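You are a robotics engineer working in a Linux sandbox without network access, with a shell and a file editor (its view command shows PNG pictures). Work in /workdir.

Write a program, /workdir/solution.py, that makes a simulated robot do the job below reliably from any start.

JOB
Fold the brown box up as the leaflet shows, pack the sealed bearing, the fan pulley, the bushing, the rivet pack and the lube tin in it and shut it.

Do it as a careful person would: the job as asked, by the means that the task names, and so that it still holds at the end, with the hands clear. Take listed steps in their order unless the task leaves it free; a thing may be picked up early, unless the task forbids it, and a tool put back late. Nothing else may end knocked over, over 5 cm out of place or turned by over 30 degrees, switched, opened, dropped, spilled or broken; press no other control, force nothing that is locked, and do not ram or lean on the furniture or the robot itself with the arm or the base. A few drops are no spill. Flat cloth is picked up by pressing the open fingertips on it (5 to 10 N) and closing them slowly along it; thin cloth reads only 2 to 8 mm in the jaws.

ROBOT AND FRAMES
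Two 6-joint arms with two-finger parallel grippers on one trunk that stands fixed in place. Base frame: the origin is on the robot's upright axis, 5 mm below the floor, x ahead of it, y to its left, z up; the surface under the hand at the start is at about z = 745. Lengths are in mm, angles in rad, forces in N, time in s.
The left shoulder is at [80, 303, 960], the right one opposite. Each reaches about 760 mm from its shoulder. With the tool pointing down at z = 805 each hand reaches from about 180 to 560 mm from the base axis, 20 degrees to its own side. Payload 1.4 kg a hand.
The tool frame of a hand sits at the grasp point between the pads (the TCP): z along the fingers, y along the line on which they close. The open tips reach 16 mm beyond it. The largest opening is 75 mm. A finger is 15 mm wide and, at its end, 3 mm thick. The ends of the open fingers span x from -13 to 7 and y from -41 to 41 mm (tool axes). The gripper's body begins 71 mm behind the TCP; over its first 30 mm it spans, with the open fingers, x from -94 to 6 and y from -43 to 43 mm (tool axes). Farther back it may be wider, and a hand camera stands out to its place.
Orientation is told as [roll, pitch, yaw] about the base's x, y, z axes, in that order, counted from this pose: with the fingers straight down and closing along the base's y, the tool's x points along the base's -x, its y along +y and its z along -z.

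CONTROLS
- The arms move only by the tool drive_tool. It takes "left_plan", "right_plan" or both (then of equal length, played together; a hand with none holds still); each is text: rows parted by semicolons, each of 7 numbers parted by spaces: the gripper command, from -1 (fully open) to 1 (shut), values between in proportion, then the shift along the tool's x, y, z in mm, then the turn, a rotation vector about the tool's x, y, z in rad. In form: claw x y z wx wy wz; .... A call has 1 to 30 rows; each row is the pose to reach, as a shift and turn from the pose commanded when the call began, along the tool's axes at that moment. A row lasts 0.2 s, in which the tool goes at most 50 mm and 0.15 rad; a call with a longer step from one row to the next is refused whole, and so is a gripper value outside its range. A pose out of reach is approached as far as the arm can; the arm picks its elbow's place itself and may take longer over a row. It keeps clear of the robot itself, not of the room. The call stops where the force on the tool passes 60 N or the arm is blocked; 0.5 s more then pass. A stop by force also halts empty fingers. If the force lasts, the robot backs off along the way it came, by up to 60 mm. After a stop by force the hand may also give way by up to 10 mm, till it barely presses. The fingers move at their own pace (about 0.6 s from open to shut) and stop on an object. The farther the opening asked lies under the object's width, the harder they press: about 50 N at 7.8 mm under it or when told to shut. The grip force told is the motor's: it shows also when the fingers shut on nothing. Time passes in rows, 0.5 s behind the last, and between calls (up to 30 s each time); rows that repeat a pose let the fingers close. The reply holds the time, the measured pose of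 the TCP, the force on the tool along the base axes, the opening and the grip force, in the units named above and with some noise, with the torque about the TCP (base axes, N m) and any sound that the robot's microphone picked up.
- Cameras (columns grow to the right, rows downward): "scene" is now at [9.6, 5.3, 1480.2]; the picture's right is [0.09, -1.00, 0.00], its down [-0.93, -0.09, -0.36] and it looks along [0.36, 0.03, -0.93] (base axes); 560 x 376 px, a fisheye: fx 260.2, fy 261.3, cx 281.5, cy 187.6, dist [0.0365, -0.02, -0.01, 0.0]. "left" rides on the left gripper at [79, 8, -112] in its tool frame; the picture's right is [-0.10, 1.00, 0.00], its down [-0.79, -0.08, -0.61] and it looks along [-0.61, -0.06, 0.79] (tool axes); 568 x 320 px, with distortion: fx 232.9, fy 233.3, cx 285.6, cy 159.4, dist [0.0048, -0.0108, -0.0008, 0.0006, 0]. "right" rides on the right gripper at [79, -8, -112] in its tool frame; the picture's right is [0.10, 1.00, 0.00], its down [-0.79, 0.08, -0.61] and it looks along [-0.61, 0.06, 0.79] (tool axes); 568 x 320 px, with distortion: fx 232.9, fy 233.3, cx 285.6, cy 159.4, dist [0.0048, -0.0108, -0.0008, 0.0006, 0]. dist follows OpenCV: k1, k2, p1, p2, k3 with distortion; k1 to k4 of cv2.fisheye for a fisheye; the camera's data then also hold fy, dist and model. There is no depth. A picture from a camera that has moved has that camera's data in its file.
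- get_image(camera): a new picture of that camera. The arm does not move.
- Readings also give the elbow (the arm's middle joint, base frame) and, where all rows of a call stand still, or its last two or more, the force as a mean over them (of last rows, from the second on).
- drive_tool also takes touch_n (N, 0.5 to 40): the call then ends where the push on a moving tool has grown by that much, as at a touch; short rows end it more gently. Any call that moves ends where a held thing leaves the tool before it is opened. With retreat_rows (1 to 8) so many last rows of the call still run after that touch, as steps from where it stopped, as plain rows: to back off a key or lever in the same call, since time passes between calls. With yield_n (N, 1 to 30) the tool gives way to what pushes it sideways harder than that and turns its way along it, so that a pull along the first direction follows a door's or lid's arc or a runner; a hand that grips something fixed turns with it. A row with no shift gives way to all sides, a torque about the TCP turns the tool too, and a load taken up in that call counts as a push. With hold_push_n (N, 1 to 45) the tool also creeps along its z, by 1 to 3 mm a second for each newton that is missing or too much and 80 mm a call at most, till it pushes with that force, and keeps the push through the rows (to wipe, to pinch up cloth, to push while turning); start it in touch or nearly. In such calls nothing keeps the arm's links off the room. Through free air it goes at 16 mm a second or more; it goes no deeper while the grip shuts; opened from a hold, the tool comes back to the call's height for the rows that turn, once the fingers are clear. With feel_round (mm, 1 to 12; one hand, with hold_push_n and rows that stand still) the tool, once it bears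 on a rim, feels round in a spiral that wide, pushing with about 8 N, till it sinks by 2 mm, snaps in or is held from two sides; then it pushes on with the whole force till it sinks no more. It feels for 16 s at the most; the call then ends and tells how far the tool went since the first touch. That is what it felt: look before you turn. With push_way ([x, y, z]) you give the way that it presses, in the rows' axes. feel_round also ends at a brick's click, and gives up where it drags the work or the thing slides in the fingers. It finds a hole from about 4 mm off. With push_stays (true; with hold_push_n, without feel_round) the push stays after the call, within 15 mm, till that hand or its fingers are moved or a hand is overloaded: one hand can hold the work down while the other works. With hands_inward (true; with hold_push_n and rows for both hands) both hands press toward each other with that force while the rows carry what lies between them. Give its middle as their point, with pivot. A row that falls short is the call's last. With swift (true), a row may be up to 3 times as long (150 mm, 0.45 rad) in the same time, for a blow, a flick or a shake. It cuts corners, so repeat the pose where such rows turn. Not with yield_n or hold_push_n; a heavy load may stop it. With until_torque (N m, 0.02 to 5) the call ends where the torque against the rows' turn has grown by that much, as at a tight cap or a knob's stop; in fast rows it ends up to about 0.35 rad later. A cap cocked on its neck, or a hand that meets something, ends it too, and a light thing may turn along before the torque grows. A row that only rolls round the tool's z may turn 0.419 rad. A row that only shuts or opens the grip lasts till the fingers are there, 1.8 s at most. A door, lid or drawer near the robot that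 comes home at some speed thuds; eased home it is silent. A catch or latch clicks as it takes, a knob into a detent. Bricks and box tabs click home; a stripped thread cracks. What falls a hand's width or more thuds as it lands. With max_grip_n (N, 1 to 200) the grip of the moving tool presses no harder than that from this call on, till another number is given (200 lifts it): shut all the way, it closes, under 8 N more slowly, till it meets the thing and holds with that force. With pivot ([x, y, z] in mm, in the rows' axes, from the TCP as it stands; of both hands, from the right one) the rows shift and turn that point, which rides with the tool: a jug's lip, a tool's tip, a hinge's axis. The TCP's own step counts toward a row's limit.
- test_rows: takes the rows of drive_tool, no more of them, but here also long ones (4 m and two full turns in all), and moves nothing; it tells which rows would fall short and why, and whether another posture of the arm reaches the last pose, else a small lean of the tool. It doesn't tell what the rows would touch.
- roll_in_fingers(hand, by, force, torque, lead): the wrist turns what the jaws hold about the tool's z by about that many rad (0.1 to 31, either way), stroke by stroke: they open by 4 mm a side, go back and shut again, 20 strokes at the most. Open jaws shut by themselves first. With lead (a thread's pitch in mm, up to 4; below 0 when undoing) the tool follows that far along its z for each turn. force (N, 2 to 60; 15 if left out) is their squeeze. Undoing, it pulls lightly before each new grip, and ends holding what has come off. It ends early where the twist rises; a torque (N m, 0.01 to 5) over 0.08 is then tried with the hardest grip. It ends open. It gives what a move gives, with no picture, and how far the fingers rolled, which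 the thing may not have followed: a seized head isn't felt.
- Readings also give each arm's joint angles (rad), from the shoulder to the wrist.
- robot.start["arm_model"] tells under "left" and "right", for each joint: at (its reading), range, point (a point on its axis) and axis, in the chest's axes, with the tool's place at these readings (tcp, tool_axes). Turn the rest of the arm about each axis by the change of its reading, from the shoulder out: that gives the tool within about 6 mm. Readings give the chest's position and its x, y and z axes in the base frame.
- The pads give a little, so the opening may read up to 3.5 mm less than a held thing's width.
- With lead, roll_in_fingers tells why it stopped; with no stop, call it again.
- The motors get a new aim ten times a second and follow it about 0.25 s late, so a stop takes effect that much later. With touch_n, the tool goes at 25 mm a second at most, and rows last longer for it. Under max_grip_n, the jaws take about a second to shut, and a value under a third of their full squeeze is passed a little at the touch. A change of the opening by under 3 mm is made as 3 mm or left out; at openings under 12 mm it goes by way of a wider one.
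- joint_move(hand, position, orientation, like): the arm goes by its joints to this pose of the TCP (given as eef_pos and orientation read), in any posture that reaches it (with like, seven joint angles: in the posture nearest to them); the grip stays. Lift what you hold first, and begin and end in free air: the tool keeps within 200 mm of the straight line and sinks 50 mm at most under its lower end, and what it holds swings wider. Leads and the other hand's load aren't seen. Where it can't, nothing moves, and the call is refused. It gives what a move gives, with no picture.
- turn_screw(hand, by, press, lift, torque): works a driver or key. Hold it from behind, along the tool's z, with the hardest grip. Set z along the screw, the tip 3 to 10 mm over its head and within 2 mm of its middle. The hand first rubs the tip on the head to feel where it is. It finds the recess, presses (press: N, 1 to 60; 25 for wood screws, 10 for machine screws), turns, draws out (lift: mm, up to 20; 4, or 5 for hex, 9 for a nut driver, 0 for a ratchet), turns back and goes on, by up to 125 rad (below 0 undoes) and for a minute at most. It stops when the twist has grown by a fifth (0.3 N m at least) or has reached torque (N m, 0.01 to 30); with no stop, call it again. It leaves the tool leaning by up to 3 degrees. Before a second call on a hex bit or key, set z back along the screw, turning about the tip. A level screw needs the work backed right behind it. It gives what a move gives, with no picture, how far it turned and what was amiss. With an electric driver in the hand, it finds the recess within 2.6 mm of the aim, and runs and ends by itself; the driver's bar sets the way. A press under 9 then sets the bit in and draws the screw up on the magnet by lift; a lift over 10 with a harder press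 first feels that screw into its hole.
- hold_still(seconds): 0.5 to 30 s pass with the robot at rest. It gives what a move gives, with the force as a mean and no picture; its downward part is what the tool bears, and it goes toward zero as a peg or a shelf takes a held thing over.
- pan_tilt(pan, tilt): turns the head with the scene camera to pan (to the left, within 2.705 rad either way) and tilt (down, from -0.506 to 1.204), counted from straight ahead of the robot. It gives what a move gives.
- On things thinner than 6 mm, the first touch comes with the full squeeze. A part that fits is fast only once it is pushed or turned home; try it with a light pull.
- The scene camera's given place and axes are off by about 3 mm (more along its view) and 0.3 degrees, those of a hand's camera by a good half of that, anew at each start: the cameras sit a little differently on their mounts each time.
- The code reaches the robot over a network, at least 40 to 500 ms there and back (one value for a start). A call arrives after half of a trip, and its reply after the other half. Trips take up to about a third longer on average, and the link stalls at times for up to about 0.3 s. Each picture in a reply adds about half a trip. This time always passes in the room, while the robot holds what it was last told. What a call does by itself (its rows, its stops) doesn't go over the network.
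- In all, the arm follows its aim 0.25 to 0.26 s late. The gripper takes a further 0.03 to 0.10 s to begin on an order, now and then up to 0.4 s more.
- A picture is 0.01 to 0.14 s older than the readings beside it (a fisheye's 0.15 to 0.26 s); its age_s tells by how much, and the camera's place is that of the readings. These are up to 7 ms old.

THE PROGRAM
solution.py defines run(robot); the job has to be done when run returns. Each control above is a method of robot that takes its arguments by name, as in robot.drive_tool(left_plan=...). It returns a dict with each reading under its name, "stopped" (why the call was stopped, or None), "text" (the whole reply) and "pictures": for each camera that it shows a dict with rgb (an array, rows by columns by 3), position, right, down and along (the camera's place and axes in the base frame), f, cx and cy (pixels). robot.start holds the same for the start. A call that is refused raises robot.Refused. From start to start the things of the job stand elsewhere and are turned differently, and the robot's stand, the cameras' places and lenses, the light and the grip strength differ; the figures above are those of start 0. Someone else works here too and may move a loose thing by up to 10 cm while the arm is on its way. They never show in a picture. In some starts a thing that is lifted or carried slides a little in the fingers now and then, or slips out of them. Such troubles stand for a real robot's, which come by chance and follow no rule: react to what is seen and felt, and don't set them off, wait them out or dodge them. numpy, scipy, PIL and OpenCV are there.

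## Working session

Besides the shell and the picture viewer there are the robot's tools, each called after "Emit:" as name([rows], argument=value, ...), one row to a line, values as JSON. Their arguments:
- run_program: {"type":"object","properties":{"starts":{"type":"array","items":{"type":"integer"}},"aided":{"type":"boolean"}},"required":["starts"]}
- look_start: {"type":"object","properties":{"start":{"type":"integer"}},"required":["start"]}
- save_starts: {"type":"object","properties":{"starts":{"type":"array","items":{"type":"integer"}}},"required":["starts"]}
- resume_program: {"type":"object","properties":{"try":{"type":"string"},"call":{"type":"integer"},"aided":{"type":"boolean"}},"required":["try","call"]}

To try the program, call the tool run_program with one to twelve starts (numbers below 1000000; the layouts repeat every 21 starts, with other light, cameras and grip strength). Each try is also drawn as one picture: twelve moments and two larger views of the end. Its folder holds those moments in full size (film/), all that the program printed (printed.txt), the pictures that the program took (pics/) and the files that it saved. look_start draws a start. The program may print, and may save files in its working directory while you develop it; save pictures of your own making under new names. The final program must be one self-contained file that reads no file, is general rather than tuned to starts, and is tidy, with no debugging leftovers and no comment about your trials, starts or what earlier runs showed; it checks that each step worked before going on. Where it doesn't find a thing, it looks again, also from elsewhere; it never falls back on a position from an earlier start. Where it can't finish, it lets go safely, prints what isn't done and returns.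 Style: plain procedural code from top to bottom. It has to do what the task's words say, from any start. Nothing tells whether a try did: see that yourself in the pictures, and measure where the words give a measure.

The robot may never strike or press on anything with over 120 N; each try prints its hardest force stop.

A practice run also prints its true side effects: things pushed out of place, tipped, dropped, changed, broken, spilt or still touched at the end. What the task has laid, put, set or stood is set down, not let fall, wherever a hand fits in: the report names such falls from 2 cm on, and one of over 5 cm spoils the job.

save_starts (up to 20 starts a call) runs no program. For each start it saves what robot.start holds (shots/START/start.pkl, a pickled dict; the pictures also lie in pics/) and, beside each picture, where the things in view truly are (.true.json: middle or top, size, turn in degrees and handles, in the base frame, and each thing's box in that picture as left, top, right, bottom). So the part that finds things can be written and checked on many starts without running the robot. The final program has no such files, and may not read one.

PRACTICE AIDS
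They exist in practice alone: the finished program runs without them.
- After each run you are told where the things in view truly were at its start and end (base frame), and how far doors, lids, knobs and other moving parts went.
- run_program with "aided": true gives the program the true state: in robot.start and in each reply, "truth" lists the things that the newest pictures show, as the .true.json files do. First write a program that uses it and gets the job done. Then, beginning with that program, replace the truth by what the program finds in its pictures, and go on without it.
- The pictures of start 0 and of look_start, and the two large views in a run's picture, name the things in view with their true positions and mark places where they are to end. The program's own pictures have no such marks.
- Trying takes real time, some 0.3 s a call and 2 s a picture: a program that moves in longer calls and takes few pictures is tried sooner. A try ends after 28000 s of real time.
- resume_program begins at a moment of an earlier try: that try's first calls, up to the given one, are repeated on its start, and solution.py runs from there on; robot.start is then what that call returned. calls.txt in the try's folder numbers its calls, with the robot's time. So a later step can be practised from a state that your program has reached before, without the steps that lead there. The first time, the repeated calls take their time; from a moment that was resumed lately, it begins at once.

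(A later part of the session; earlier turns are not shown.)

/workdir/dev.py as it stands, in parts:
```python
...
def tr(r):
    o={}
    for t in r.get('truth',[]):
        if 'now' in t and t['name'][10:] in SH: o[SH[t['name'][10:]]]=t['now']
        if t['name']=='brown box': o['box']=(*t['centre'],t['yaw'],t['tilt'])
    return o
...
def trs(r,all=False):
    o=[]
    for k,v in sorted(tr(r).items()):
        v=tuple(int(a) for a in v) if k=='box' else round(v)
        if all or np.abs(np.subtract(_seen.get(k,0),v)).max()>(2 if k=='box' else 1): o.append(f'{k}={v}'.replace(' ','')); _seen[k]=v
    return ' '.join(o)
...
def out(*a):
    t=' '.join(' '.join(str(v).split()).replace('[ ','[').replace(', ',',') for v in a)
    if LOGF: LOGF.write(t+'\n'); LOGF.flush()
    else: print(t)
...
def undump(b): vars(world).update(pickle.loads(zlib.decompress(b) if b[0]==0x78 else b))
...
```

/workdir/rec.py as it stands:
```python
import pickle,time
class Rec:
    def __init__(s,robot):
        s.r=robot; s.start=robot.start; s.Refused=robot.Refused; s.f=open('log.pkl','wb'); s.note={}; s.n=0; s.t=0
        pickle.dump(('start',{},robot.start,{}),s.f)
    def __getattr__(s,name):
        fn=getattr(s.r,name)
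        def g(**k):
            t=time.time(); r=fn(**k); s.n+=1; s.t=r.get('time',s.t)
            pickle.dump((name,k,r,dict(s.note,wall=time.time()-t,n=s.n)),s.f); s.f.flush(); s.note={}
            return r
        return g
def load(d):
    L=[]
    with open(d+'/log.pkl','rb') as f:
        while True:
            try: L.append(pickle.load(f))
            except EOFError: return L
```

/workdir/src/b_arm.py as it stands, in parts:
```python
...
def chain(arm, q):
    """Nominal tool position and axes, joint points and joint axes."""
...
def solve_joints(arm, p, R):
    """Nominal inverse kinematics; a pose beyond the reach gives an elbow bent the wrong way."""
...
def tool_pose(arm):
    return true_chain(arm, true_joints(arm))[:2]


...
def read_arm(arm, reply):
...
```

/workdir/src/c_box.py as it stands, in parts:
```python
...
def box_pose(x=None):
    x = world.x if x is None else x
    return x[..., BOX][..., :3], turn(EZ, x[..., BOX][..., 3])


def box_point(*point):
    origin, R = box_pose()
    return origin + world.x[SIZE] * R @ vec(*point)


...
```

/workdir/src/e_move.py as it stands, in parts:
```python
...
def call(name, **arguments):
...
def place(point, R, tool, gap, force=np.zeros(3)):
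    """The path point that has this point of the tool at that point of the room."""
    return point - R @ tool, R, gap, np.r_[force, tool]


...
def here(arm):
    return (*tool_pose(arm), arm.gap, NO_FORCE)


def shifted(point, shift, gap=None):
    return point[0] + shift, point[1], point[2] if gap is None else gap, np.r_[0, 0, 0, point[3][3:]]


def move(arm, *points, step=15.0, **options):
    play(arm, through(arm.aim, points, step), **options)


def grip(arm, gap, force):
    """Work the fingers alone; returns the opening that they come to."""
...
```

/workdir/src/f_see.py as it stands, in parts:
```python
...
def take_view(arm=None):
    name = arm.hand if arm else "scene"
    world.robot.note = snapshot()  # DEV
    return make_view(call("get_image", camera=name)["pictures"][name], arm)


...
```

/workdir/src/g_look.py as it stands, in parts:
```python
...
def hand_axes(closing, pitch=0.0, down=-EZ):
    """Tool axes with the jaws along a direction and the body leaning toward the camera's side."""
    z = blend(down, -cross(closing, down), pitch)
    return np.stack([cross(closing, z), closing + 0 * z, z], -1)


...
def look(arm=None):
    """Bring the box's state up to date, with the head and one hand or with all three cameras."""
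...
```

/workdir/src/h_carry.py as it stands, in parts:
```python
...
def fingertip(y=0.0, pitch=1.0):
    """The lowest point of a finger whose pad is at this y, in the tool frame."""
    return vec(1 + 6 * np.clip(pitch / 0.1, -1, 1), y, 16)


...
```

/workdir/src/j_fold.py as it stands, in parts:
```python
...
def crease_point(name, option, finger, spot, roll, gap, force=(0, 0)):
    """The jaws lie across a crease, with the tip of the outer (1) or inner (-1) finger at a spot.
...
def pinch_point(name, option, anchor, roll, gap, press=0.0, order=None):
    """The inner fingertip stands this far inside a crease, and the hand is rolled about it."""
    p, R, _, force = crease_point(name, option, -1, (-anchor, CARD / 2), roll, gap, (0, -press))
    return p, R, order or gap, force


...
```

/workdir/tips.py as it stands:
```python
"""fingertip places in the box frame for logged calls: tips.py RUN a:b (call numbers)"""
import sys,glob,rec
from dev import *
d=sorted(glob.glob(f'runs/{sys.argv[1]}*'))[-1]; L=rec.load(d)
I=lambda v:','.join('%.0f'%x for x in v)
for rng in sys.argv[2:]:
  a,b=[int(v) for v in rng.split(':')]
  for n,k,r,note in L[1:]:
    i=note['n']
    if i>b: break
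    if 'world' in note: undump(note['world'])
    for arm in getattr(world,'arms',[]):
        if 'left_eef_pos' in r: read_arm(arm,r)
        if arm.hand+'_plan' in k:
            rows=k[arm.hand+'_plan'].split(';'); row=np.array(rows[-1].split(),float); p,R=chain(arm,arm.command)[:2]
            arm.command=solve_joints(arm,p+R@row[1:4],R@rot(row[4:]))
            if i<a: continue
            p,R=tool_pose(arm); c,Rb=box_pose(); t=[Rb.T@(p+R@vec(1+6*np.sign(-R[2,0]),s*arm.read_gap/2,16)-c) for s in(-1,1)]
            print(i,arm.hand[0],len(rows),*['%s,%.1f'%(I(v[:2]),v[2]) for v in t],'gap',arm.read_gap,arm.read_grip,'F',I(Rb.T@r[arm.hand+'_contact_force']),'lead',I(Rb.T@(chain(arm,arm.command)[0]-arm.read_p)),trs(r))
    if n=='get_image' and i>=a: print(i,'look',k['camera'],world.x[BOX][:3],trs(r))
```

```bash
cd /workdir && cat >> dev.py <<'EOF'
def restore_at(rb,run,n):
    """the world at any call of an earlier run"""
    import rec
    for name,k,r,note in rec.load(glob.glob(D+'/runs/'+run+'*')[0])[1:]:
        if note['n']>n: break
        if 'world' in note: undump(note['world'])
        for arm in getattr(world,'arms',[]):
            if 'left_eef_pos' in r: read_arm(arm,r)
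            if arm.hand+'_plan' in k:
                row=np.array(k[arm.hand+'_plan'].split(';')[-1].split(),float); p,R=chain(arm,arm.command)[:2]
                arm.command=solve_joints(arm,p+R@row[1:4],R@rot(row[4:])); arm.gap=37.5*(1-row[0])
    world.robot=rb; rb.n=n; world.last=rb.start
    for arm in world.arms: arm.aim=here(arm)
def tips(a,tag=''):
    p,R=tool_pose(a); c,Rb=box_pose(); I=lambda v:','.join('%.0f'%x for x in v)
    t=[Rb.T@(p+R@vec(1+6*np.sign(-R[2,0]),s*a.read_gap/2,16)-c) for s in(-1,1)]
    out(tag,*['%s,%.1f'%(I(v[:2]),v[2]) for v in t],'gap',a.read_gap,a.read_grip,'F',I(Rb.T@world.last.get(a.hand+'_contact_force',np.zeros(3))),'T',I(100*Rb.T@world.last.get(a.hand+'_wrist_torque',np.zeros(3))),trs(world.last))
EOF
cat > exp.py <<'EOF'
import dev
from dev import *
def run(rb):
    restore_at(rb,'049_start49',77); a=world.arms[1]; opt=(0,1,10*DEG); name='left side'; width=48.1*world.x[SIZE]; anchor=67-width
    at=lambda *x:pinch_point(name,opt,anchor,*x)
    a.aim=at(-3.2/75,75,33,40)
    take_view(a); tips(a,'start')
    for r in (2,5,8,12,16,22,31):
        r*=DEG; gap=anchor*np.cos(r)+width*np.cos(np.arcsin(anchor/width*np.sin(r)))
        move(a,at(r,gap,33,48),step=8); tips(a,round(r/DEG)); take_view(a)
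    move(a, at(28 * DEG, 75, 20), at(20 * DEG, 75, 3), shifted(at(15 * DEG, 75), 6 * EZ), step=5)
    move(a, shifted(at(0, 75), 40 * EZ), free=True)
    # friction
    for pitch,press in ((10,20),(10,10),(-25,20)):
        R=hand_axes(box_pose()[1][:,0]*-1,pitch*DEG)
        P=lambda y,f,l=0:place(box_point(0,y,CARD/2),R,fingertip(0,pitch*DEG),75.,-f*EZ+l*box_pose()[1][:,1])
        move(a,shifted(P(0,0),30*EZ),P(0,0),P(0,press),hold=2); tips(a,'press %s %s'%(pitch,press))
        for l in (0.2,0.4,0.6,0.8,1):
            move(a,P(0,press,-l*press),hold=2); tips(a,l)
            if abs((box_pose()[1].T@(tool_pose(a)[0]-box_pose()[0]))[1])>15: break
        move(a,P(0,0),shifted(P(0,0),40*EZ)); look(a)
EOF
grep -n "def take_view" -A14 src/f_see.py; cat runs/049_start49/calls.txt | sed -n 76,80p | cut -c1-150
```

```text
68:def take_view(arm=None):
69-    name = arm.hand if arm else "scene"
70-    world.robot.note = snapshot()  # DEV
71-    return make_view(call("get_image", camera=name)["pictures"][name], arm)
72-
73-
74-def lens(picture, local):
75-    """Pixels of points given in a camera's axes."""
76-    k = picture["dist"]
77-    if picture["model"] == "fisheye":
78-        radius = np.maximum(norm(local[..., :2]), 1e-9)
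79-        angle = np.arctan2(radius, local[..., 2])
80-        flat = local[..., :2] * (angle * np.polyval([*k[::-1], 1], angle ** 2) / radius)[..., None]
81-    else:
82-        flat = local[..., :2] / np.maximum(local[..., 2], 0.05 * norm(local))[..., None]
76 186.7 s drive_tool
77 188.7 s drive_tool
78 191.3 s drive_tool
79 194.3 s hold_still
80 196.6 s drive_tool
```

Emit:
resume_program(try="049_start49", call=77, aided=true)

```text
start 49: the program ran to its end; ended at 237 s after 35 calls; force stops 0; side effects: none; picture: runs/050_start49/film.png
truly, at the start (base frame, mm): brown box middle [455.0, -88.0, 734.0], turned -21.0 degrees; sealed bearing middle [279.0, -386.0, 741.0], turned 58.0 degrees; brown box inside top [456.0, -86.0, 736.0], turned -21.0 degrees; fan pulley middle [470.0, -399.0, 743.0], turned 59.0 degrees; bushing middle [198.0, -451.0, 741.0], turned 135.0 degrees; rivet pack middle [345.0, 198.0, 743.0], turned 91.0 degrees; lube tin middle [466.0, 329.0, 742.0], turned 138.0 degrees; brown box inner wall middle [394.0, -246.0, 734.0], turned to 0.0 degrees (shut 90.0, open 0.0); brown box wall top middle [404.0, -221.0, 734.0], turned to -0.0 degrees (shut 90.0, open 0.0); brown box front wall middle [413.0, -196.0, 734.0], turned to -0.0 degrees (shut 90.0, open 0.0); brown box left side middle [338.0, -43.0, 734.0], turned to 0.0 degrees (shut 90.0, open 0.0); brown box left back ear middle [380.0, 65.0, 734.0], turned to 0.0 degrees (shut 90.0, open 0.0); brown box right front ear middle [530.0, -243.0, 734.0], turned to -0.0 degrees (shut 90.0, open 0.0); brown box left front ear middle [296.0, -152.0, 734.0], turned to -0.0 degrees (shut 90.0, open 0.0); brown box left lid wing middle [430.0, 168.0, 734.0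], turned to 0.0 degrees (shut 90.0, open 0.0); brown box back wall middle [497.0, 20.0, 734.0], turned to -0.0 degrees (shut 90.0, open 0.0)
truly, at the end (base frame, mm): brown box middle [455.0, -88.0, 734.0], turned -21.0 degrees; sealed bearing middle [279.0, -386.0, 741.0], turned 58.0 degrees; brown box inside top [456.0, -86.0, 736.0], turned -21.0 degrees; fan pulley middle [470.0, -399.0, 743.0], turned 59.0 degrees; rivet pack middle [345.0, 198.0, 743.0], turned 91.0 degrees; lube tin middle [466.0, 329.0, 742.0], turned 138.0 degrees; brown box back wall middle [497.0, 20.0, 734.0], turned to 0.0 degrees (shut 90.0, open 0.0); brown box front wall middle [413.0, -196.0, 734.0], turned to 0.0 degrees (shut 90.0, open 0.0); brown box right side middle [572.0, -133.0, 734.0], turned to 0.0 degrees (shut 90.0, open 0.0); brown box left side middle [338.0, -43.0, 734.0], turned to 0.0 degrees (shut 90.0, open 0.0); brown box wall top middle [404.0, -221.0, 734.0], turned to -0.0 degrees (shut 90.0, open 0.0); brown box right back ear middle [614.0, -25.0, 734.0], turned to 0.0 degrees (shut 90.0, open 0.0); brown box left back ear middle [380.0, 65.0, 734.0], turned to 0.0 degrees (shut 90.0, open 0.0); brown box right front ear middle [530.0, -243.0, 734.0], turned to 0.0 degrees (shut 90.0, open 0.0); brown box inner wall middle [394.0, -246.0, 734.0], turned to -0.0 degrees (shut 90.0, open 0.0); brown box left front ear middle [296.0, -152.0, 734.0], turned to 0.0 degrees (shut 90.0, open 0.0)
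truly, parts that move: brown box inner wall turns from 90 (shut) to 0 (open) degrees: 0 at the start, 0 to 0 on the way, -0 at the end; brown box wall top turns from 90 (shut) to 0 (open) degrees: -0 at the start, -0 to -0 on the way, -0 at the end; brown box front wall turns from 90 (shut) to 0 (open) degrees: -0 at the start, -0 to -0 on the way, 0 at the end; brown box left side turns from 90 (shut) to 0 (open) degrees: 0 at the start, 0 to 13.2 on the way, 0 at the end; brown box left back ear turns from 90 (shut) to 0 (open) degrees: 0 at the start, 0 to 0 on the way, 0 at the end; brown box right front ear turns from 90 (shut) to 0 (open) degrees: -0 at the start, -0 to -0 on the way, 0 at the end; brown box left front ear turns from 90 (shut) to 0 (open) degrees: -0 at the start, -0 to -0 on the way, 0 at the end; brown box left lid wing turns from 90 (shut) to 0 (open) degrees: 0 at the start, 0 to 0 on the way, 0 at the end
EXC Failed("a pose is out of the right arm's reach") ['run:17', 'move:145', 'play:110', 'track:104']
```

```bash
cd /workdir && cat runs/050_start49/log.txt; python3 - <<'EOF'
import cv2,glob,numpy as np
fs=sorted(glob.glob('runs/050_start49/pics/*right.png'),key=lambda f:int(f.split('/')[-1].split('_')[0]))
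print([f.split('/')[-1] for f in fs])
ims=[cv2.resize(cv2.imread(f)[::-1,::-1][90:220,190:380],None,fx=2.5,fy=2.5,interpolation=cv2.INTER_CUBIC) for f in fs[:6]]
cv2.imwrite('v/a.png',np.vstack([np.hstack(ims[:3]),np.hstack(ims[3:6])]))
EOF
```

```text
start -90,-2,-1.6 -151,-2,-3.7 gap 60.8 12.8 F 0,0,0 T 0,0,0 box=(455,-88,734,-21,0)
2 -90,-2,-1.7 -150,-2,0.4 gap 60.4 10.6 F -2,-2,31 T 5,-119,-5 Ls=5
5 -90,-1,-1.4 -150,-2,4.3 gap 60.0 16.2 F -3,-2,32 T 7,-121,-6 Ls=10
8 -90,-2,-1.4 -149,-2,7.0 gap 60.0 14.7 F -3,-0,31 T 2,-120,-7 Ls=13
12 -90,-2,-1.3 -138,-2,9.0 gap 48.3 0.1 F 0,-2,30 T 4,-81,-3 Ls=0
16 -90,-1,-0.9 -137,-1,12.1 gap 48.3 0.0 F -2,-1,30 T 1,-73,0 
22 -90,-0,0.0 -134,-0,18.0 gap 47.9 0.2 F -0,-1,30 T -0,-64,-3 
31 -89,2,3.3 -130,1,27.8 gap 47.5 0.0 F -2,-0,30 T 0,-51,-3 
press 10 20 37,-4,1.4 -38,-4,2.0 gap 74.9 0.0 F -3,-2,20 T -3,-64,2 
0.2 37,-3,2.0 -38,-3,2.1 gap 74.9 0.0 F -3,-0,21 T 10,-3,17 
0.4 35,-6,1.2 -40,-6,1.6 gap 74.9 0.0 F 2,7,23 T 5,13,11 
0.6 35,-5,0.9 -40,-5,1.3 gap 74.9 0.0 F -3,5,22 T 23,-51,19 
0.8 35,-11,1.3 -40,-10,1.5 gap 74.9 0.1 F 3,12,22 T 27,22,-6 
1 34,-19,1.4 -41,-19,1.7 gap 74.9 0.1 F -0,8,18 T 20,20,-6 
L103 0.96 @456,-90,-21 err1,-2,2,0
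press 10 10 37,-4,1.5 -38,-3,1.7 gap 74.9 0.1 F 0,1,6 T -3,3,-4 
0.2 37,-3,1.5 -38,-3,1.4 gap 74.9 0.1 F 3,2,10 T -9,18,-17 
0.4 38,-4,1.3 -37,-3,1.4 gap 74.9 0.2 F 1,2,9 T 1,14,-16 
0.6 38,-5,1.2 -37,-4,1.3 gap 74.9 0.1 F -2,2,7 T 8,6,-12 
0.8 37,-8,1.8 -38,-9,2.0 gap 74.9 0.0 F -0,4,4 T -0,-9,8 
1 33,-30,1.8 -42,-29,2.9 gap 74.9 0.0 F 0,2,6 T 9,-21,13 
EXC Failed("a pose is out of the right arm's reach") ['run:17','move:145','play:110','track:104']
['102_right.png', '105_right.png', '107_right.png', '109_right.png', '111_right.png', '113_right.png', '115_right.png', '118_right.png', '130_right.png', '140_right.png']
```

View /workdir/v/a.png

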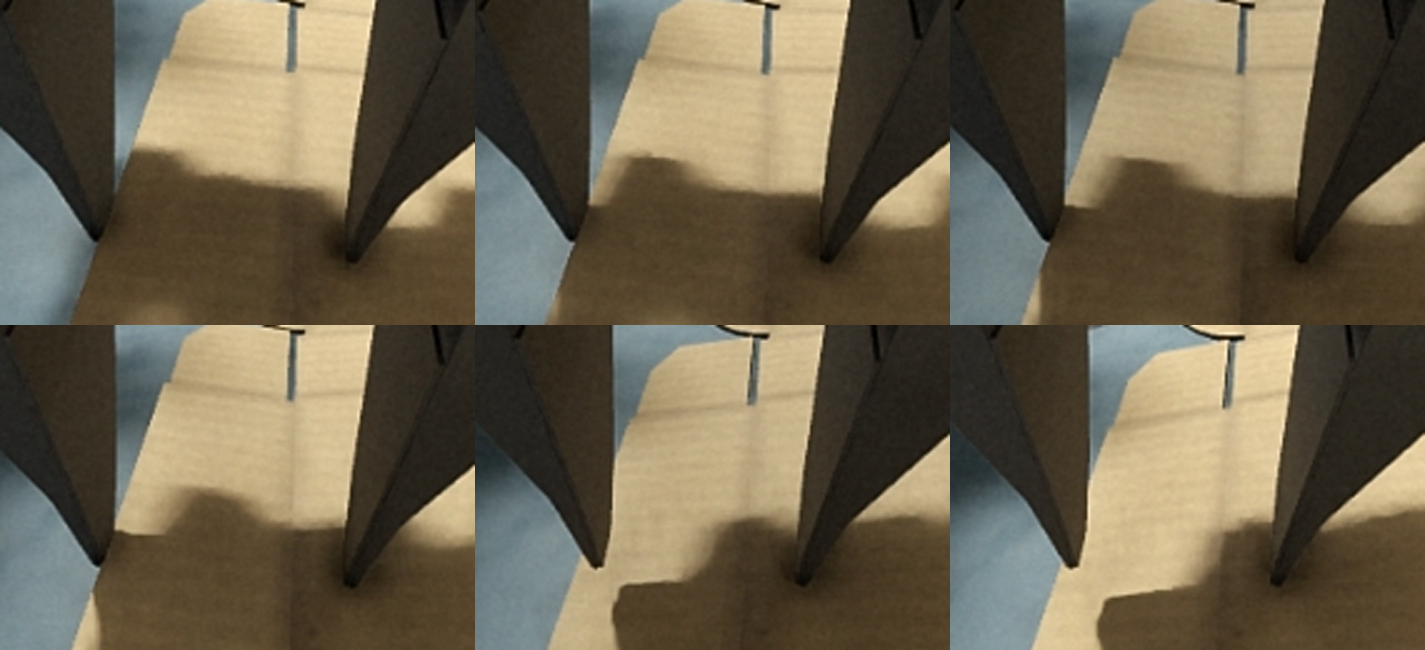

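```bash
cd /workdir && cat > exp.py <<'EOF'
import dev
from dev import *
def run(rb):
    restore_at(rb,'049_start49',77); a=world.arms[1]; opt=(0,1,10*DEG); name='left side'; width=48.1*world.x[SIZE]; anchor=67-width
    at=lambda *x:pinch_point(name,opt,anchor,*x)
    a.aim=at(-3.2/75,75,33,40)
    take_view(a); tips(a,'start')
    for pitch,drop,g1,extra,g2 in ((10,3.2,9,3,12),(10,3.2,9,0,12),(10,5,12,0,12),(0,3.2,9,3,12),(25,3.2,9,3,12),(10,3.2,9,3,8),(10,3.2,9,3,18)):
        move(a, at(0, 75, 20), at(0, 75, 3), shifted(at(0, 75), 6 * EZ), step=5)
        move(a, shifted(at(0, 75), 40 * EZ), free=True); look(a)
        opt=(0,1,pitch*DEG); tilt=-drop/75; out('##',pitch,drop,g1,extra,g2)
        move(a, shifted(at(0, 75), 45 * EZ), shifted(at(tilt, 75), 8 * EZ), step=10, free=True)
        move(a, *[at(tilt, 75, press) for press in (0, 4, PINCH_PRESS)], step=3); tips(a,'land')
        g=grip(a,40,g1); tips(a,'grip')
        if extra: move(a,at(tilt-extra/65,g,33,40),hold=1); tips(a,'seat')
        g=a.read_gap
        move(a,*[at(r*DEG,g,33,g-12) for r in (0,4,8,12,15)],step=8,max_grip_n=g2); tips(a,'roll')
        call('hold_still',seconds=2); tips(a,'held')
        move(a,at(0,g,33,g),step=8)
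EOF
```

```text
(no output)
```

Emit:
resume_program(try="049_start49", call=77, aided=true)

```text
start 49: the program ran to its end; ended at 328 s after 76 calls; force stops 0; side effects: spares box is still touched; spares box left side is still touched; picture: runs/051_start49/film.png
truly, at the start (base frame, mm): brown box middle [455.0, -88.0, 734.0], turned -21.0 degrees; sealed bearing middle [279.0, -386.0, 741.0], turned 58.0 degrees; brown box inside top [456.0, -86.0, 736.0], turned -21.0 degrees; fan pulley middle [470.0, -399.0, 743.0], turned 59.0 degrees; bushing middle [198.0, -451.0, 741.0], turned 135.0 degrees; rivet pack middle [345.0, 198.0, 743.0], turned 91.0 degrees; lube tin middle [466.0, 329.0, 742.0], turned 138.0 degrees; brown box inner wall middle [394.0, -246.0, 734.0], turned to 0.0 degrees (shut 90.0, open 0.0); brown box wall top middle [404.0, -221.0, 734.0], turned to -0.0 degrees (shut 90.0, open 0.0); brown box front wall middle [413.0, -196.0, 734.0], turned to -0.0 degrees (shut 90.0, open 0.0); brown box left side middle [338.0, -43.0, 734.0], turned to 0.0 degrees (shut 90.0, open 0.0); brown box left back ear middle [380.0, 65.0, 734.0], turned to 0.0 degrees (shut 90.0, open 0.0); brown box right front ear middle [530.0, -243.0, 734.0], turned to -0.0 degrees (shut 90.0, open 0.0); brown box left front ear middle [296.0, -152.0, 734.0], turned to -0.0 degrees (shut 90.0, open 0.0); brown box left lid wing middle [430.0, 168.0, 734.0], turned to 0.0 degrees (shut 90.0, open 0.0); brown box back wall middle [497.0, 20.0, 734.0], turned to -0.0 degrees (shut 90.0, open 0.0)
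truly, at the end (base frame, mm): brown box middle [455.0, -88.0, 734.0], turned -21.0 degrees; brown box inside top [455.0, -86.0, 736.0], turned -21.0 degrees; rivet pack middle [345.0, 198.0, 743.0], turned 91.0 degrees; lube tin middle [466.0, 329.0, 742.0], turned 138.0 degrees; brown box left side middle [338.0, -43.0, 741.0], turned to 15.7 degrees (shut 90.0, open 0.0); brown box left back ear middle [380.0, 65.0, 741.0], turned to 0.0 degrees (shut 90.0, open 0.0); brown box left front ear middle [296.0, -152.0, 741.0], turned to -0.0 degrees (shut 90.0, open 0.0); brown box back wall middle [496.0, 20.0, 734.0], turned to 0.0 degrees (shut 90.0, open 0.0); brown box front wall middle [413.0, -196.0, 734.0], turned to 0.0 degrees (shut 90.0, open 0.0); brown box wall top middle [403.0, -221.0, 734.0], turned to -0.0 degrees (shut 90.0, open 0.0); brown box inner wall middle [393.0, -246.0, 734.0], turned to -0.0 degrees (shut 90.0, open 0.0); brown box left lid wing middle [429.0, 168.0, 734.0], turned to 0.0 degrees (shut 90.0, open 0.0); brown box right side middle [572.0, -133.0, 734.0], turned to 0.0 degrees (shut 90.0, open 0.0); brown box lid middle [536.0, 124.0, 734.0], turned to -0.0 degrees (shut 90.0, open 0.0); brown box right back ear middle [613.0, -25.0, 734.0], turned to 0.0 degrees (shut 90.0, open 0.0); brown box right lid wing middle [645.0, 85.0, 734.0], turned to 0.0 degrees (shut 90.0, open 0.0)
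truly, parts that move: brown box inner wall turns from 90 (shut) to 0 (open) degrees: 0 at the start, 0 to 0 on the way, -0 at the end; brown box wall top turns from 90 (shut) to 0 (open) degrees: -0 at the start, -0 to -0 on the way, -0 at the end; brown box front wall turns from 90 (shut) to 0 (open) degrees: -0 at the start, -0 to -0 on the way, 0 at the end; brown box left side turns from 90 (shut) to 0 (open) degrees: 0 at the start, 0 to 35.5 on the way, 15.7 at the end; brown box left back ear turns from 90 (shut) to 0 (open) degrees: 0 at the start, 0 to 0 on the way, 0 at the end; brown box right front ear turns from 90 (shut) to 0 (open) degrees: -0 at the start, -0 to -0 on the way, -0 at the end; brown box left front ear turns from 90 (shut) to 0 (open) degrees: -0 at the start, -0 to -0 on the way, -0 at the end; brown box left lid wing turns from 90 (shut) to 0 (open) degrees: 0 at the start, 0 to 0 on the way, 0 at the end
```

```bash
cd /workdir && cat runs/051_start49/log.txt
```

```text
start -90,-2,-1.6 -151,-2,-3.7 gap 60.8 12.8 F 0,0,0 T 0,0,0 box=(455,-88,734,-21,0)
L82 0.97 @457,-91,-21 err2,-3,2,0
## 10 3.2 9 3 12
land -84,-4,-1.5 -159,-4,-3.7 gap 74.5 0.0 F 2,1,31 T -5,-72,4 
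grip -87,-4,-1.8 -151,-4,-3.9 gap 63.5 9.5 F 2,1,29 T -3,-95,13 
seat -94,-4,-1.4 -151,-4,-3.6 gap 57.0 4.8 F 3,3,32 T -4,2,23 
roll -99,-2,-0.4 -143,-2,13.5 gap 46.7 0.1 F 2,-1,29 T -5,-63,0 Ls=3
held -99,-3,-0.4 -142,-3,13.4 gap 45.2 0.1 F -2,0,30 T 1,-65,-3 
## 10 3.2 9 0 12
land -83,-3,-1.6 -158,-3,-3.9 gap 74.9 0.1 F 2,0,30 T -3,-70,6 
grip -86,-3,-1.4 -150,-3,-3.5 gap 64.2 4.9 F 2,-1,29 T -1,-91,4 
roll -88,-2,-0.9 -139,-2,13.2 gap 52.8 0.1 F -0,-0,31 T -0,-84,-1 
held -88,-2,-0.9 -139,-2,13.2 gap 52.8 0.0 F -1,-1,29 T 2,-86,-1 
## 10 5 12 0 12
land -82,-1,-1.5 -156,-1,-3.9 gap 74.1 0.0 F 6,-0,32 T -3,26,16 
grip -87,-1,-1.7 -150,-0,-3.9 gap 63.5 11.0 F 1,-1,33 T 5,-108,1 
roll -88,-0,-1.2 -140,-1,12.9 gap 53.6 0.0 F -0,-1,29 T 0,-80,-2 
held -88,-0,-1.3 -136,-1,11.7 gap 49.8 0.1 F 0,-0,30 T 4,-75,-2 
## 0 3.2 9 3 12
land -83,2,-0.9 -158,2,-3.3 gap 74.5 0.0 F 1,1,33 T -3,-73,0 
grip -86,2,-1.0 -151,2,-3.4 gap 65.4 14.8 F 1,-1,33 T 0,-85,0 Ls=5
seat -86,3,-1.0 -152,3,-3.4 gap 65.4 12.0 F 4,2,32 T -10,9,13 
roll -85,5,-0.1 -147,5,16.5 gap 63.8 8.9 F -2,-1,30 T 16,-123,-11 Ls=25
held -85,5,-0.1 -147,5,16.5 gap 63.8 8.4 F -2,-2,31 T 11,-122,-14 
L124 0.91 Ls0(10)
## 25 3.2 9 3 12
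land -82,-6,-2.0 -156,-5,-4.4 gap 74.5 0.0 F 3,2,29 T 8,-53,2 Ls=10
grip -83,-6,-2.2 -155,-6,-4.4 gap 72.6 5.9 F 2,-1,30 T 19,-50,3 
seat -91,-7,-1.6 -151,-5,-4.1 gap 60.0 3.9 F 5,-0,32 T 15,9,16 
roll -96,-6,-1.4 -146,-6,13.8 gap 52.4 7.8 F -2,-0,31 T 8,-107,-6 Ls=30
held -99,-6,-1.1 -146,-6,14.1 gap 49.8 7.8 F -2,2,30 T 14,-86,-4 
## 10 3.2 9 3 8
land -82,-3,-1.5 -157,-3,-3.7 gap 74.5 0.0 F 3,-1,32 T -6,-50,10 Ls=12
grip -84,-3,-1.5 -154,-3,-3.8 gap 69.5 6.9 F 2,-2,32 T 3,-55,3 
seat -92,-4,-1.0 -150,-3,-3.4 gap 57.4 5.1 F 4,-0,32 T 2,1,12 
roll -99,-2,-0.7 -146,-1,13.5 gap 49.0 6.9 F -3,-0,31 T -5,-97,-16 Ls=32
held -99,-2,-0.5 -146,-2,13.8 gap 49.0 6.1 F -3,-0,31 T -5,-86,-13 
L146 0.90 Ls0(14)
## 10 3.2 9 3 18
land -85,-1,-1.5 -160,-1,-3.8 gap 74.9 0.0 F 2,0,30 T -6,-68,8 Ls=14
grip -88,-1,-1.6 -152,-1,-3.8 gap 63.8 5.5 F 4,-1,30 T -2,-65,5 
seat -97,-1,-1.3 -149,-0,-3.7 gap 52.1 5.5 F 3,1,33 T 7,-8,17 
roll -104,0,-0.5 -145,0,13.8 gap 44.1 15.1 F -3,1,30 T -8,-79,-7 Ls=36
held -104,0,-0.5 -145,0,13.7 gap 44.1 14.7 F -3,1,29 T -8,-79,-7 
```

```bash
cd /workdir && cat > exp.py <<'EOF'
import dev
from dev import *
def run(rb):
    restore_at(rb,'049_start49',77); a=world.arms[1]; opt=(0,1,10*DEG); name='left side'; width=48.1*world.x[SIZE]; anchor=67-width
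    at=lambda *x:pinch_point(name,opt,anchor,*x)
    a.aim=at(-3.2/75,75,33,40)
    move(a, at(0, 75, 20), at(0, 75, 3), shifted(at(0, 75), 6 * EZ), step=5)
    move(a, shifted(at(0, 75), 40 * EZ), free=True); look(a)
    for pitch in (35,20,10,5,2,0,-3,-7,-12,-20,-30,-40):
        R=hand_axes(box_pose()[1][:,0]*-1,pitch*DEG)
        P=lambda f,l=0:place(box_point(-45,0,CARD/2),R,fingertip(0,pitch*DEG),75.,-f*EZ)
        move(a,shifted(P(0),30*EZ),P(0),P(20),hold=2); tips(a,'pitch %s'%pitch); o=[]
        for g in (3,5,7,9,12,15):
            o.append((g,round(grip(a,40,g)),round(a.read_grip)))
            if a.read_gap<60: break
        out(o)
        move(a,shifted(P(0),0,a.read_gap),shifted(P(0),10*EZ,a.read_gap),shifted(P(0),30*EZ))
EOF
```

```text
(no output)
```

Emit:
resume_program(try="049_start49", call=77, aided=true)

```text
start 49: the program ran to its end; ended at 293 s after 49 calls; force stops 0; side effects: none; picture: runs/052_start49/film.png
truly, at the start (base frame, mm): brown box middle [455.0, -88.0, 734.0], turned -21.0 degrees; sealed bearing middle [279.0, -386.0, 741.0], turned 58.0 degrees; brown box inside top [456.0, -86.0, 736.0], turned -21.0 degrees; fan pulley middle [470.0, -399.0, 743.0], turned 59.0 degrees; bushing middle [198.0, -451.0, 741.0], turned 135.0 degrees; rivet pack middle [345.0, 198.0, 743.0], turned 91.0 degrees; lube tin middle [466.0, 329.0, 742.0], turned 138.0 degrees; brown box inner wall middle [394.0, -246.0, 734.0], turned to 0.0 degrees (shut 90.0, open 0.0); brown box wall top middle [404.0, -221.0, 734.0], turned to -0.0 degrees (shut 90.0, open 0.0); brown box front wall middle [413.0, -196.0, 734.0], turned to -0.0 degrees (shut 90.0, open 0.0); brown box left side middle [338.0, -43.0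, 734.0], turned to 0.0 degrees (shut 90.0, open 0.0); brown box left back ear middle [380.0, 65.0, 734.0], turned to 0.0 degrees (shut 90.0, open 0.0); brown box right front ear middle [530.0, -243.0, 734.0], turned to -0.0 degrees (shut 90.0, open 0.0); brown box left front ear middle [296.0, -152.0, 734.0], turned to -0.0 degrees (shut 90.0, open 0.0); brown box left lid wing middle [430.0, 168.0, 734.0], turned to 0.0 degrees (shut 90.0, open 0.0); brown box back wall middle [497.0, 20.0, 734.0], turned to -0.0 degrees (shut 90.0, open 0.0)
truly, at the end (base frame, mm): brown box middle [455.0, -88.0, 734.0], turned -21.0 degrees; sealed bearing middle [279.0, -386.0, 741.0], turned 58.0 degrees; brown box inside top [456.0, -86.0, 736.0], turned -21.0 degrees; fan pulley middle [470.0, -399.0, 743.0], turned 59.0 degrees; bushing middle [198.0, -451.0, 741.0], turned 135.0 degrees; rivet pack middle [345.0, 198.0, 743.0], turned 91.0 degrees; lube tin middle [466.0, 329.0, 742.0], turned 138.0 degrees; brown box back wall middle [497.0, 20.0, 734.0], turned to 0.0 degrees (shut 90.0, open 0.0); brown box left side middle [338.0, -42.0, 734.0], turned to 0.1 degrees (shut 90.0, open 0.0); brown box left back ear middle [380.0, 65.0, 734.0], turned to 0.0 degrees (shut 90.0, open 0.0); brown box front wall middle [413.0, -196.0, 734.0], turned to 0.0 degrees (shut 90.0, open 0.0); brown box right side middle [572.0, -133.0, 734.0], turned to 0.0 degrees (shut 90.0, open 0.0); brown box right back ear middle [614.0, -25.0, 734.0], turned to 0.0 degrees (shut 90.0, open 0.0); brown box left front ear middle [296.0, -152.0, 734.0], turned to 0.0 degrees (shut 90.0, open 0.0); brown box lid middle [537.0, 123.0, 734.0], turned to -0.0 degrees (shut 90.0, open 0.0);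 brown box left lid wing middle [430.0, 168.0, 734.0], turned to 0.0 degrees (shut 90.0, open 0.0)
truly, parts that move: brown box inner wall turns from 90 (shut) to 0 (open) degrees: 0 at the start, 0 to 0 on the way, -0 at the end; brown box wall top turns from 90 (shut) to 0 (open) degrees: -0 at the start, -0 to -0 on the way, -0 at the end; brown box front wall turns from 90 (shut) to 0 (open) degrees: -0 at the start, -0 to -0 on the way, 0 at the end; brown box left side turns from 90 (shut) to 0 (open) degrees: 0 at the start, 0 to 0.1 on the way, 0.1 at the end; brown box left back ear turns from 90 (shut) to 0 (open) degrees: 0 at the start, 0 to 0 on the way, 0 at the end; brown box right front ear turns from 90 (shut) to 0 (open) degrees: -0 at the start, -0 to -0 on the way, -0 at the end; brown box left front ear turns from 90 (shut) to 0 (open) degrees: -0 at the start, -0 to -0 on the way, 0 at the end; brown box left lid wing turns from 90 (shut) to 0 (open) degrees: 0 at the start, 0 to 0 on the way, 0 at the end
EXC Failed("a pose is out of the right arm's reach") ['run:12', 'move:145', 'play:110', 'track:104']
```

```bash
cd /workdir && cat runs/052_start49/log.txt
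```

```text
L81 0.97 @457,-92,-21 err2,-4,2,0
pitch 35 -13,-5,1.3 -87,-6,1.8 gap 74.5 0.0 F -5,-5,24 T 16,-78,-11 box=(455,-88,734,-21,0)
[(3,69,2),(5,65,3),(7,49,2)]
pitch 20 -9,-4,1.7 -84,-4,2.2 gap 74.9 0.0 F -1,1,17 T 4,-57,-5 
[(3,72,2),(5,69,4),(7,50,2)]
pitch 10 -12,-5,1.5 -87,-5,2.1 gap 74.9 0.1 F -3,-2,19 T 0,-68,-3 
[(3,68,3),(5,65,3),(7,47,3)]
pitch 5 -9,-5,1.7 -84,-5,2.2 gap 74.9 0.1 F -3,-1,18 T -4,-53,-3 
[(3,72,3),(5,58,3)]
pitch 2 -9,-10,1.9 -84,-10,2.6 gap 74.9 0.0 F -2,-2,18 T -1,-59,1 
[(3,70,2),(5,56,5)]
pitch 0 -11,-2,1.9 -85,-2,2.3 gap 74.9 0.0 F -2,-1,19 T 4,-57,0 
[(3,72,3),(5,58,3)]
pitch -3 -11,-1,1.5 -86,-0,2.1 gap 74.9 0.1 F -2,-1,19 T 9,-44,-4 
[(3,73,3),(5,69,3),(7,51,4)]
pitch -7 -11,-6,2.0 -86,-6,2.4 gap 74.9 0.0 F -1,-4,17 T 7,-10,-4 
[(3,72,3),(5,69,4),(7,51,4)]
pitch -12 -9,-4,2.2 -84,-3,2.6 gap 74.9 0.0 F -0,-3,17 T 6,4,-6 
[(3,73,3),(5,73,3),(7,55,4)]
pitch -20 1,20,5.2 -73,18,3.1 gap 74.5 0.1 F 3,0,21 T 10,73,-11 
[(3,59,3)]
EXC Failed("a pose is out of the right arm's reach") ['run:12','move:145','play:110','track:104']
```

```bash
cd /workdir && cat > exp.py <<'EOF'
import dev
from dev import *
def run(rb):
    restore_at(rb,'049_start49',77); a=world.arms[1]; opt=(0,1,10*DEG); name='left side'; width=48.1*world.x[SIZE]; anchor=67-width
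    at=lambda *x:pinch_point(name,opt,anchor,*x)
    a.aim=at(-3.2/75,75,33,40)
    take_view(a)
    for pitch,g1 in ((20,14),(30,14),(10,14),(5,14),(-5,14),(-10,14),(0,14)):
        move(a, at(0, 75, 20), at(0, 75, 3), shifted(at(0, 75), 6 * EZ), step=5)
        move(a, shifted(at(0, 75), 40 * EZ), free=True); look(a)
        opt=(0,1,pitch*DEG); tilt=-3.5/75; out('##',pitch,g1)
        move(a, shifted(at(0, 75), 45 * EZ), shifted(at(tilt, 75), 8 * EZ), step=10, free=True)
        move(a, *[at(tilt, 75, press) for press in (0, 4, PINCH_PRESS)], step=3)
        g=grip(a,40,g1); tips(a,'grip'); o=[]
        def state():
            p,R=tool_pose(a); c,Rb=box_pose(); t=[Rb.T@(p+R@fingertip(s*a.read_gap/2,opt[2])-c) for s in(-1,1)]
            return t[1][2]-t[0][2], np.arcsin((Rb.T@R)[1,1])/DEG, np.arcsin(-R[2,0])/DEG
        z0=state()[0]; out('yaw,pitch',vec(*state()[1:]))
        for r in np.arange(-1,14,1.5):
            move(a,at(r*DEG,g,33,g-12),step=8); th=tr(world.last).get('Ls',0)
            o.append('%.0f:%.1f/%.0f'%(th,state()[0]-z0-48*np.sin(th*DEG),a.read_grip))
            if th>17 or a.read_gap<g-8: break
        out(*o)
        move(a,at(0,g,33,g),step=8)
EOF
```

```text
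(no output)
```

Emit:
resume_program(try="049_start49", call=77, aided=true)

```text
start 49: the program ran to its end; ended at 342 s after 108 calls; force stops 0; side effects: spares box is still touched; spares box left side is still touched; picture: runs/053_start49/film.png
truly, at the start (base frame, mm): brown box middle [455.0, -88.0, 734.0], turned -21.0 degrees; sealed bearing middle [279.0, -386.0, 741.0], turned 58.0 degrees; brown box inside top [456.0, -86.0, 736.0], turned -21.0 degrees; fan pulley middle [470.0, -399.0, 743.0], turned 59.0 degrees; bushing middle [198.0, -451.0, 741.0], turned 135.0 degrees; rivet pack middle [345.0, 198.0, 743.0], turned 91.0 degrees; lube tin middle [466.0, 329.0, 742.0], turned 138.0 degrees; brown box inner wall middle [394.0, -246.0, 734.0], turned to 0.0 degrees (shut 90.0, open 0.0); brown box wall top middle [404.0, -221.0, 734.0], turned to -0.0 degrees (shut 90.0, open 0.0); brown box front wall middle [413.0, -196.0, 734.0], turned to -0.0 degrees (shut 90.0, open 0.0); brown box left side middle [338.0, -43.0, 734.0], turned to 0.0 degrees (shut 90.0, open 0.0); brown box left back ear middle [380.0, 65.0, 734.0], turned to 0.0 degrees (shut 90.0, open 0.0); brown box right front ear middle [530.0, -243.0, 734.0], turned to -0.0 degrees (shut 90.0, open 0.0); brown box left front ear middle [296.0, -152.0, 734.0], turned to -0.0 degrees (shut 90.0, open 0.0); brown box left lid wing middle [430.0, 168.0, 734.0], turned to 0.0 degrees (shut 90.0, open 0.0); brown box back wall middle [497.0, 20.0, 734.0], turned to -0.0 degrees (shut 90.0, open 0.0)
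truly, at the end (base frame, mm): brown box middle [455.0, -88.0, 734.0], turned -21.0 degrees; brown box inside top [455.0, -86.0, 736.0], turned -21.0 degrees; bushing middle [198.0, -451.0, 741.0], turned 135.0 degrees; rivet pack middle [345.0, 198.0, 743.0], turned 91.0 degrees; lube tin middle [466.0, 329.0, 742.0], turned 138.0 degrees; brown box left side middle [337.0, -42.0, 734.0], turned to -0.0 degrees (shut 90.0, open 0.0); brown box left back ear middle [379.0, 65.0, 734.0], turned to 0.0 degrees (shut 90.0, open 0.0); brown box left front ear middle [295.0, -152.0, 734.0], turned to 0.0 degrees (shut 90.0, open 0.0); brown box back wall middle [496.0, 20.0, 734.0], turned to 0.0 degrees (shut 90.0, open 0.0); brown box front wall middle [413.0, -196.0, 734.0], turned to 0.0 degrees (shut 90.0, open 0.0); brown box inner wall middle [393.0, -246.0, 734.0], turned to -0.0 degrees (shut 90.0, open 0.0); brown box left lid wing middle [429.0, 168.0, 734.0], turned to 0.0 degrees (shut 90.0, open 0.0); brown box right side middle [572.0, -133.0, 734.0], turned to 0.0 degrees (shut 90.0, open 0.0); brown box lid middle [536.0, 124.0, 734.0], turned to -0.0 degrees (shut 90.0, open 0.0); brown box right back ear middle [613.0, -25.0, 734.0], turned to 0.0 degrees (shut 90.0, open 0.0); brown box right lid wing middle [645.0, 85.0, 734.0], turned to 0.0 degrees (shut 90.0, open 0.0)
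truly, parts that move: brown box inner wall turns from 90 (shut) to 0 (open) degrees: 0 at the start, 0 to 0 on the way, -0 at the end; brown box wall top turns from 90 (shut) to 0 (open) degrees: -0 at the start, -0 to -0 on the way, -0 at the end; brown box front wall turns from 90 (shut) to 0 (open) degrees: -0 at the start, -0 to -0 on the way, 0 at the end; brown box left side turns from 90 (shut) to 0 (open) degrees: 0 at the start, 0 to 12.9 on the way, -0 at the end; brown box left back ear turns from 90 (shut) to 0 (open) degrees: 0 at the start, 0 to 0 on the way, 0 at the end; brown box right front ear turns from 90 (shut) to 0 (open) degrees: -0 at the start, -0 to -0 on the way, -0 at the end; brown box left front ear turns from 90 (shut) to 0 (open) degrees: -0 at the start, -0 to -0 on the way, 0 at the end; brown box left lid wing turns from 90 (shut) to 0 (open) degrees: 0 at the start, 0 to 0 on the way, 0 at the end
```

```bash
cd /workdir && cat runs/053_start49/log.txt
```

```text
L82 0.97 @457,-91,-21 err2,-3,2,0
## 20 14
grip -87,-6,-2.1 -151,-6,-4.3 gap 63.5 8.6 F 2,-0,30 T 11,-62,8 box=(455,-88,734,-21,0)
yaw,pitch [0.2 19.3]
3:0.2/13 4:0.2/12 6:0.1/11 7:0.8/10 0:7.1/0
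## 30 14
grip -87,-7,-2.3 -151,-5,-4.5 gap 64.2 9.7 F 1,1,25 T 10,-90,-4 
yaw,pitch [1.5 28.9]
2:0.2/10 3:0.5/8 6:0.4/11 7:0.8/11 8:0.6/10 0:9.4/0 0:9.3/0
## 10 14
grip -85,-3,-1.7 -151,-3,-3.8 gap 65.7 12.2 F 1,-2,33 T 6,-117,5 
yaw,pitch [0.1 9.9]
2:-0.1/12 4:0.0/12 6:-0.0/11 8:0.1/11 10:0.1/9 11:0.2/9 1:10.0/0 0:10.3/0
## 5 14
grip -85,-4,-1.4 -151,-3,-3.7 gap 66.5 15.1 F 3,-0,31 T -5,-84,-4 
yaw,pitch [0.4 5.1]
2:-0.1/15 4:0.0/15 6:-0.1/14 7:-0.2/14 9:0.1/12 11:0.1/12 0:10.2/0
## -5 14
grip -87,-1,-1.3 -151,-1,-3.2 gap 64.6 13.0 F 1,-0,33 T 28,-122,-6 
yaw,pitch [-0.1 -5. ]
2:-0.3/12 4:-0.4/12 6:-0.4/12 8:-0.3/11 10:-0.3/10 12:-0.3/9 0:11.3/0 0:10.6/0
## -10 14
grip -87,1,-1.3 -151,0,-3.0 gap 64.6 10.5 F 2,-2,33 T 26,-78,-4 
yaw,pitch [-0.3 -9.3]
2:-0.1/10 4:-0.1/10 6:-0.2/10 8:-0.3/9 10:-0.4/11 11:-0.3/10 13:-0.1/10 0:11.8/0 0:12.1/0
## 0 14
grip -86,-6,-1.0 -151,-6,-3.3 gap 65.4 17.4 F 3,-2,32 T 8,-74,-2 
yaw,pitch [-0. 0.2]
2:-0.1/16 4:-0.3/16 6:-0.2/15 8:-0.3/14 10:-0.2/14 12:0.1/13 0:9.6/0
```

```bash
cd /workdir && python3 tips.py 049_start45 152:158 162:166 430:434; python3 - <<'EOF'
import rec
L=rec.load('runs/049_start45')
for n,k,r,note in L[1:]:
    if note['n'] in (155,):
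        print(k); print(r['text'][:1500])
EOF
```

```text
152 r 8 166,7,4.8 91,7,5.5 gap 74.5 0.0 F -5,-3,0 lead -2,-4,-9 Ls=81 box=(416,-120,743,-3,0)
153 r 8 159,5,-4.4 84,5,-2.3 gap 74.5 0.1 F 0,-0,32 lead -28,-21,-102 
154 r 5 151,5,-6.5 84,4,-3.5 gap 66.4 14.9 F -2,0,32 lead -24,-20,-100 
155 r 8 132,8,29.0 80,7,-1.6 gap 60.8 14.6 F 0,1,25 lead -104,-54,-91 Rs=47
157 r 7 157,0,28.3 85,0,8.0 gap 75.1 0.1 F -4,-2,0 lead -5,-3,-10 Rs=21 box=(410,-119,743,-4,0)
158 r 4 154,2,73.8 81,2,54.6 gap 75.1 0.2 F 1,-0,-2 lead 0,6,21 
162 r 8 150,1,0.6 75,2,-2.1 gap 74.8 0.0 F 2,-0,30 lead -41,-21,-96 
163 r 5 141,-0,-4.1 76,1,-5.2 gap 65.1 10.3 F -1,-1,32 lead -37,-20,-92 
164 r 7 121,5,27.0 72,4,-1.5 gap 56.4 9.2 F 2,-0,25 lead -108,-53,-90 Rs=65
166 r 8 150,1,28.8 77,2,8.4 gap 75.1 0.0 F -4,-1,1 lead -7,-4,-9 Rs=33
430 l 9 79,243,5.5 154,242,3.7 gap 75.1 0.0 F -6,2,-0 lead -1,-0,-9 Lbe=89 Ls=89 Lw=94 Rbe=91 Rs=89 T=79
431 l 8 71,243,-0.8 146,243,-3.8 gap 74.8 0.1 F -1,-0,32 lead -29,12,-108 
432 l 5 75,243,-1.4 139,242,-4.3 gap 64.0 14.9 F -3,1,34 lead -28,12,-108 box=(414,-121,743,-2,0)
433 l 8 79,241,5.1 126,241,35.0 gap 55.6 13.3 F 2,0,25 lead -117,42,-91 Rw=56
{'right_plan': '-0.23895 -1.06237 11.55031 -8.22304 0.04095 0.01038 0.02099;-0.41124 3.94215 31.69163 -11.93482 0.03625 0.02295 0.03163;-0.40496 10.02985 52.58016 -15.21891 0.04015 0.03762 0.04033;-0.39457 16.29831 71.87686 -17.29744 0.05100 0.05216 0.04729;-0.38018 22.37670 89.37587 -18.11391 0.06836 0.06456 0.05047;-0.36193 26.18510 101.16873 -20.42952 0.10450 0.07086 0.04705;-0.34000 26.92984 105.66419 -24.45806 0.16509 0.06939 0.03570;-0.31463 27.72448 107.02220 -27.22615 0.22797 0.07275 -0.02296'}
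time: 306.2
left_eef_pos: [187.3, 322.8, 959.6]
left_orientation: [0.025, -0.075, 0.15]
left_contact_force: [1.2, -0.9, 1.2]
left_wrist_torque: [-0.02, -0.05, -0.03]
left_finger_gap: 75.1
left_grip_force: 0.1
left_joint angles: [-0.148, -0.461, 0.0, 2.248, 1.279, 1.595, 0.003]
left_elbow: [-36.0, 286.0, 1197.1]
right_eef_pos: [504.5, -107.5, 773.5]
right_orientation: [-0.564, -0.209, 1.6]
right_contact_force: [0.5, 0.5, 24.6]
right_wrist_torque: [-0.03, 0.57, 0.03]
right_finger_gap: 60.8
right_grip_force: 14.6
right_joint angles: [0.52, 0.705, 0.0, 1.897, -0.051, 1.669, -1.049]
right_elbow: [226.0, -204.9, 1161.1]
right joints allow a turn about the tool's z of: [3.142, -1.047]
chest position: [-0.6, 0.2, 960.1]
chest axes: [[1.0, 0.0, 0.0004], [0.0, 1.0, -0.0001], [-0.0004, 0.0001, 1.0]]
head pan, tilt: [-0.098, 1.082]
```

```bash
cd /workdir
cat > exp.py <<'EOF'
import dev
from dev import *
def run(rb):
    restore_at(rb,'049_start49',77); a=world.arms[1]; opt=(0,1,10*DEG); name='left side'; width=48.1*world.x[SIZE]; anchor=67-width
    def at(roll,gap,press=0,order=None,push=0):
        p,R,_,f=crease_point(name,opt,-1,(-anchor,CARD/2),roll,gap,(-push,-press)); return p,R,order or gap,f
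    a.aim=at(-3.2/75,75,33,40)
    take_view(a)
    for pitch,P,push,g1 in ((30,33,4,17),(30,33,8,20),(20,33,8,20),(10,33,4,17),(10,33,8,20),(10,42,9,24),(0,42,12,28)):
        move(a, at(0, 75, 20), at(0, 75, 3), shifted(at(0, 75), 6 * EZ), step=5)
        move(a, shifted(at(0, 75), 40 * EZ), free=True); look(a)
        opt=(0,1,pitch*DEG); tilt=-3.5/75; out('##',pitch,P,push,g1)
        move(a, shifted(at(0, 75), 45 * EZ), shifted(at(tilt, 75), 8 * EZ), step=10, free=True)
        move(a, *[at(tilt, 75, press) for press in (0, 4, P)], step=3)
        g=grip(a,40,10); tips(a,'grip'); o=[]
        move(a,at(tilt,g,P,g-14,push)); move(a,at(tilt/2,g,P,g-14,push),hold=2,max_grip_n=g1); tips(a,'push')
        for r in np.arange(1,16,2):
            move(a,at(r*DEG,g,P,g-14,push),step=8); th=tr(world.last).get('Ls',0)
            o.append('%.0f/%.0f'%(th,a.read_grip))
            if th>17 or a.read_gap<g-12: break
        out(*o); tips(a,'end')
        move(a,at(0,g,33,g),step=8)
EOF
```

```text
(no output)
```

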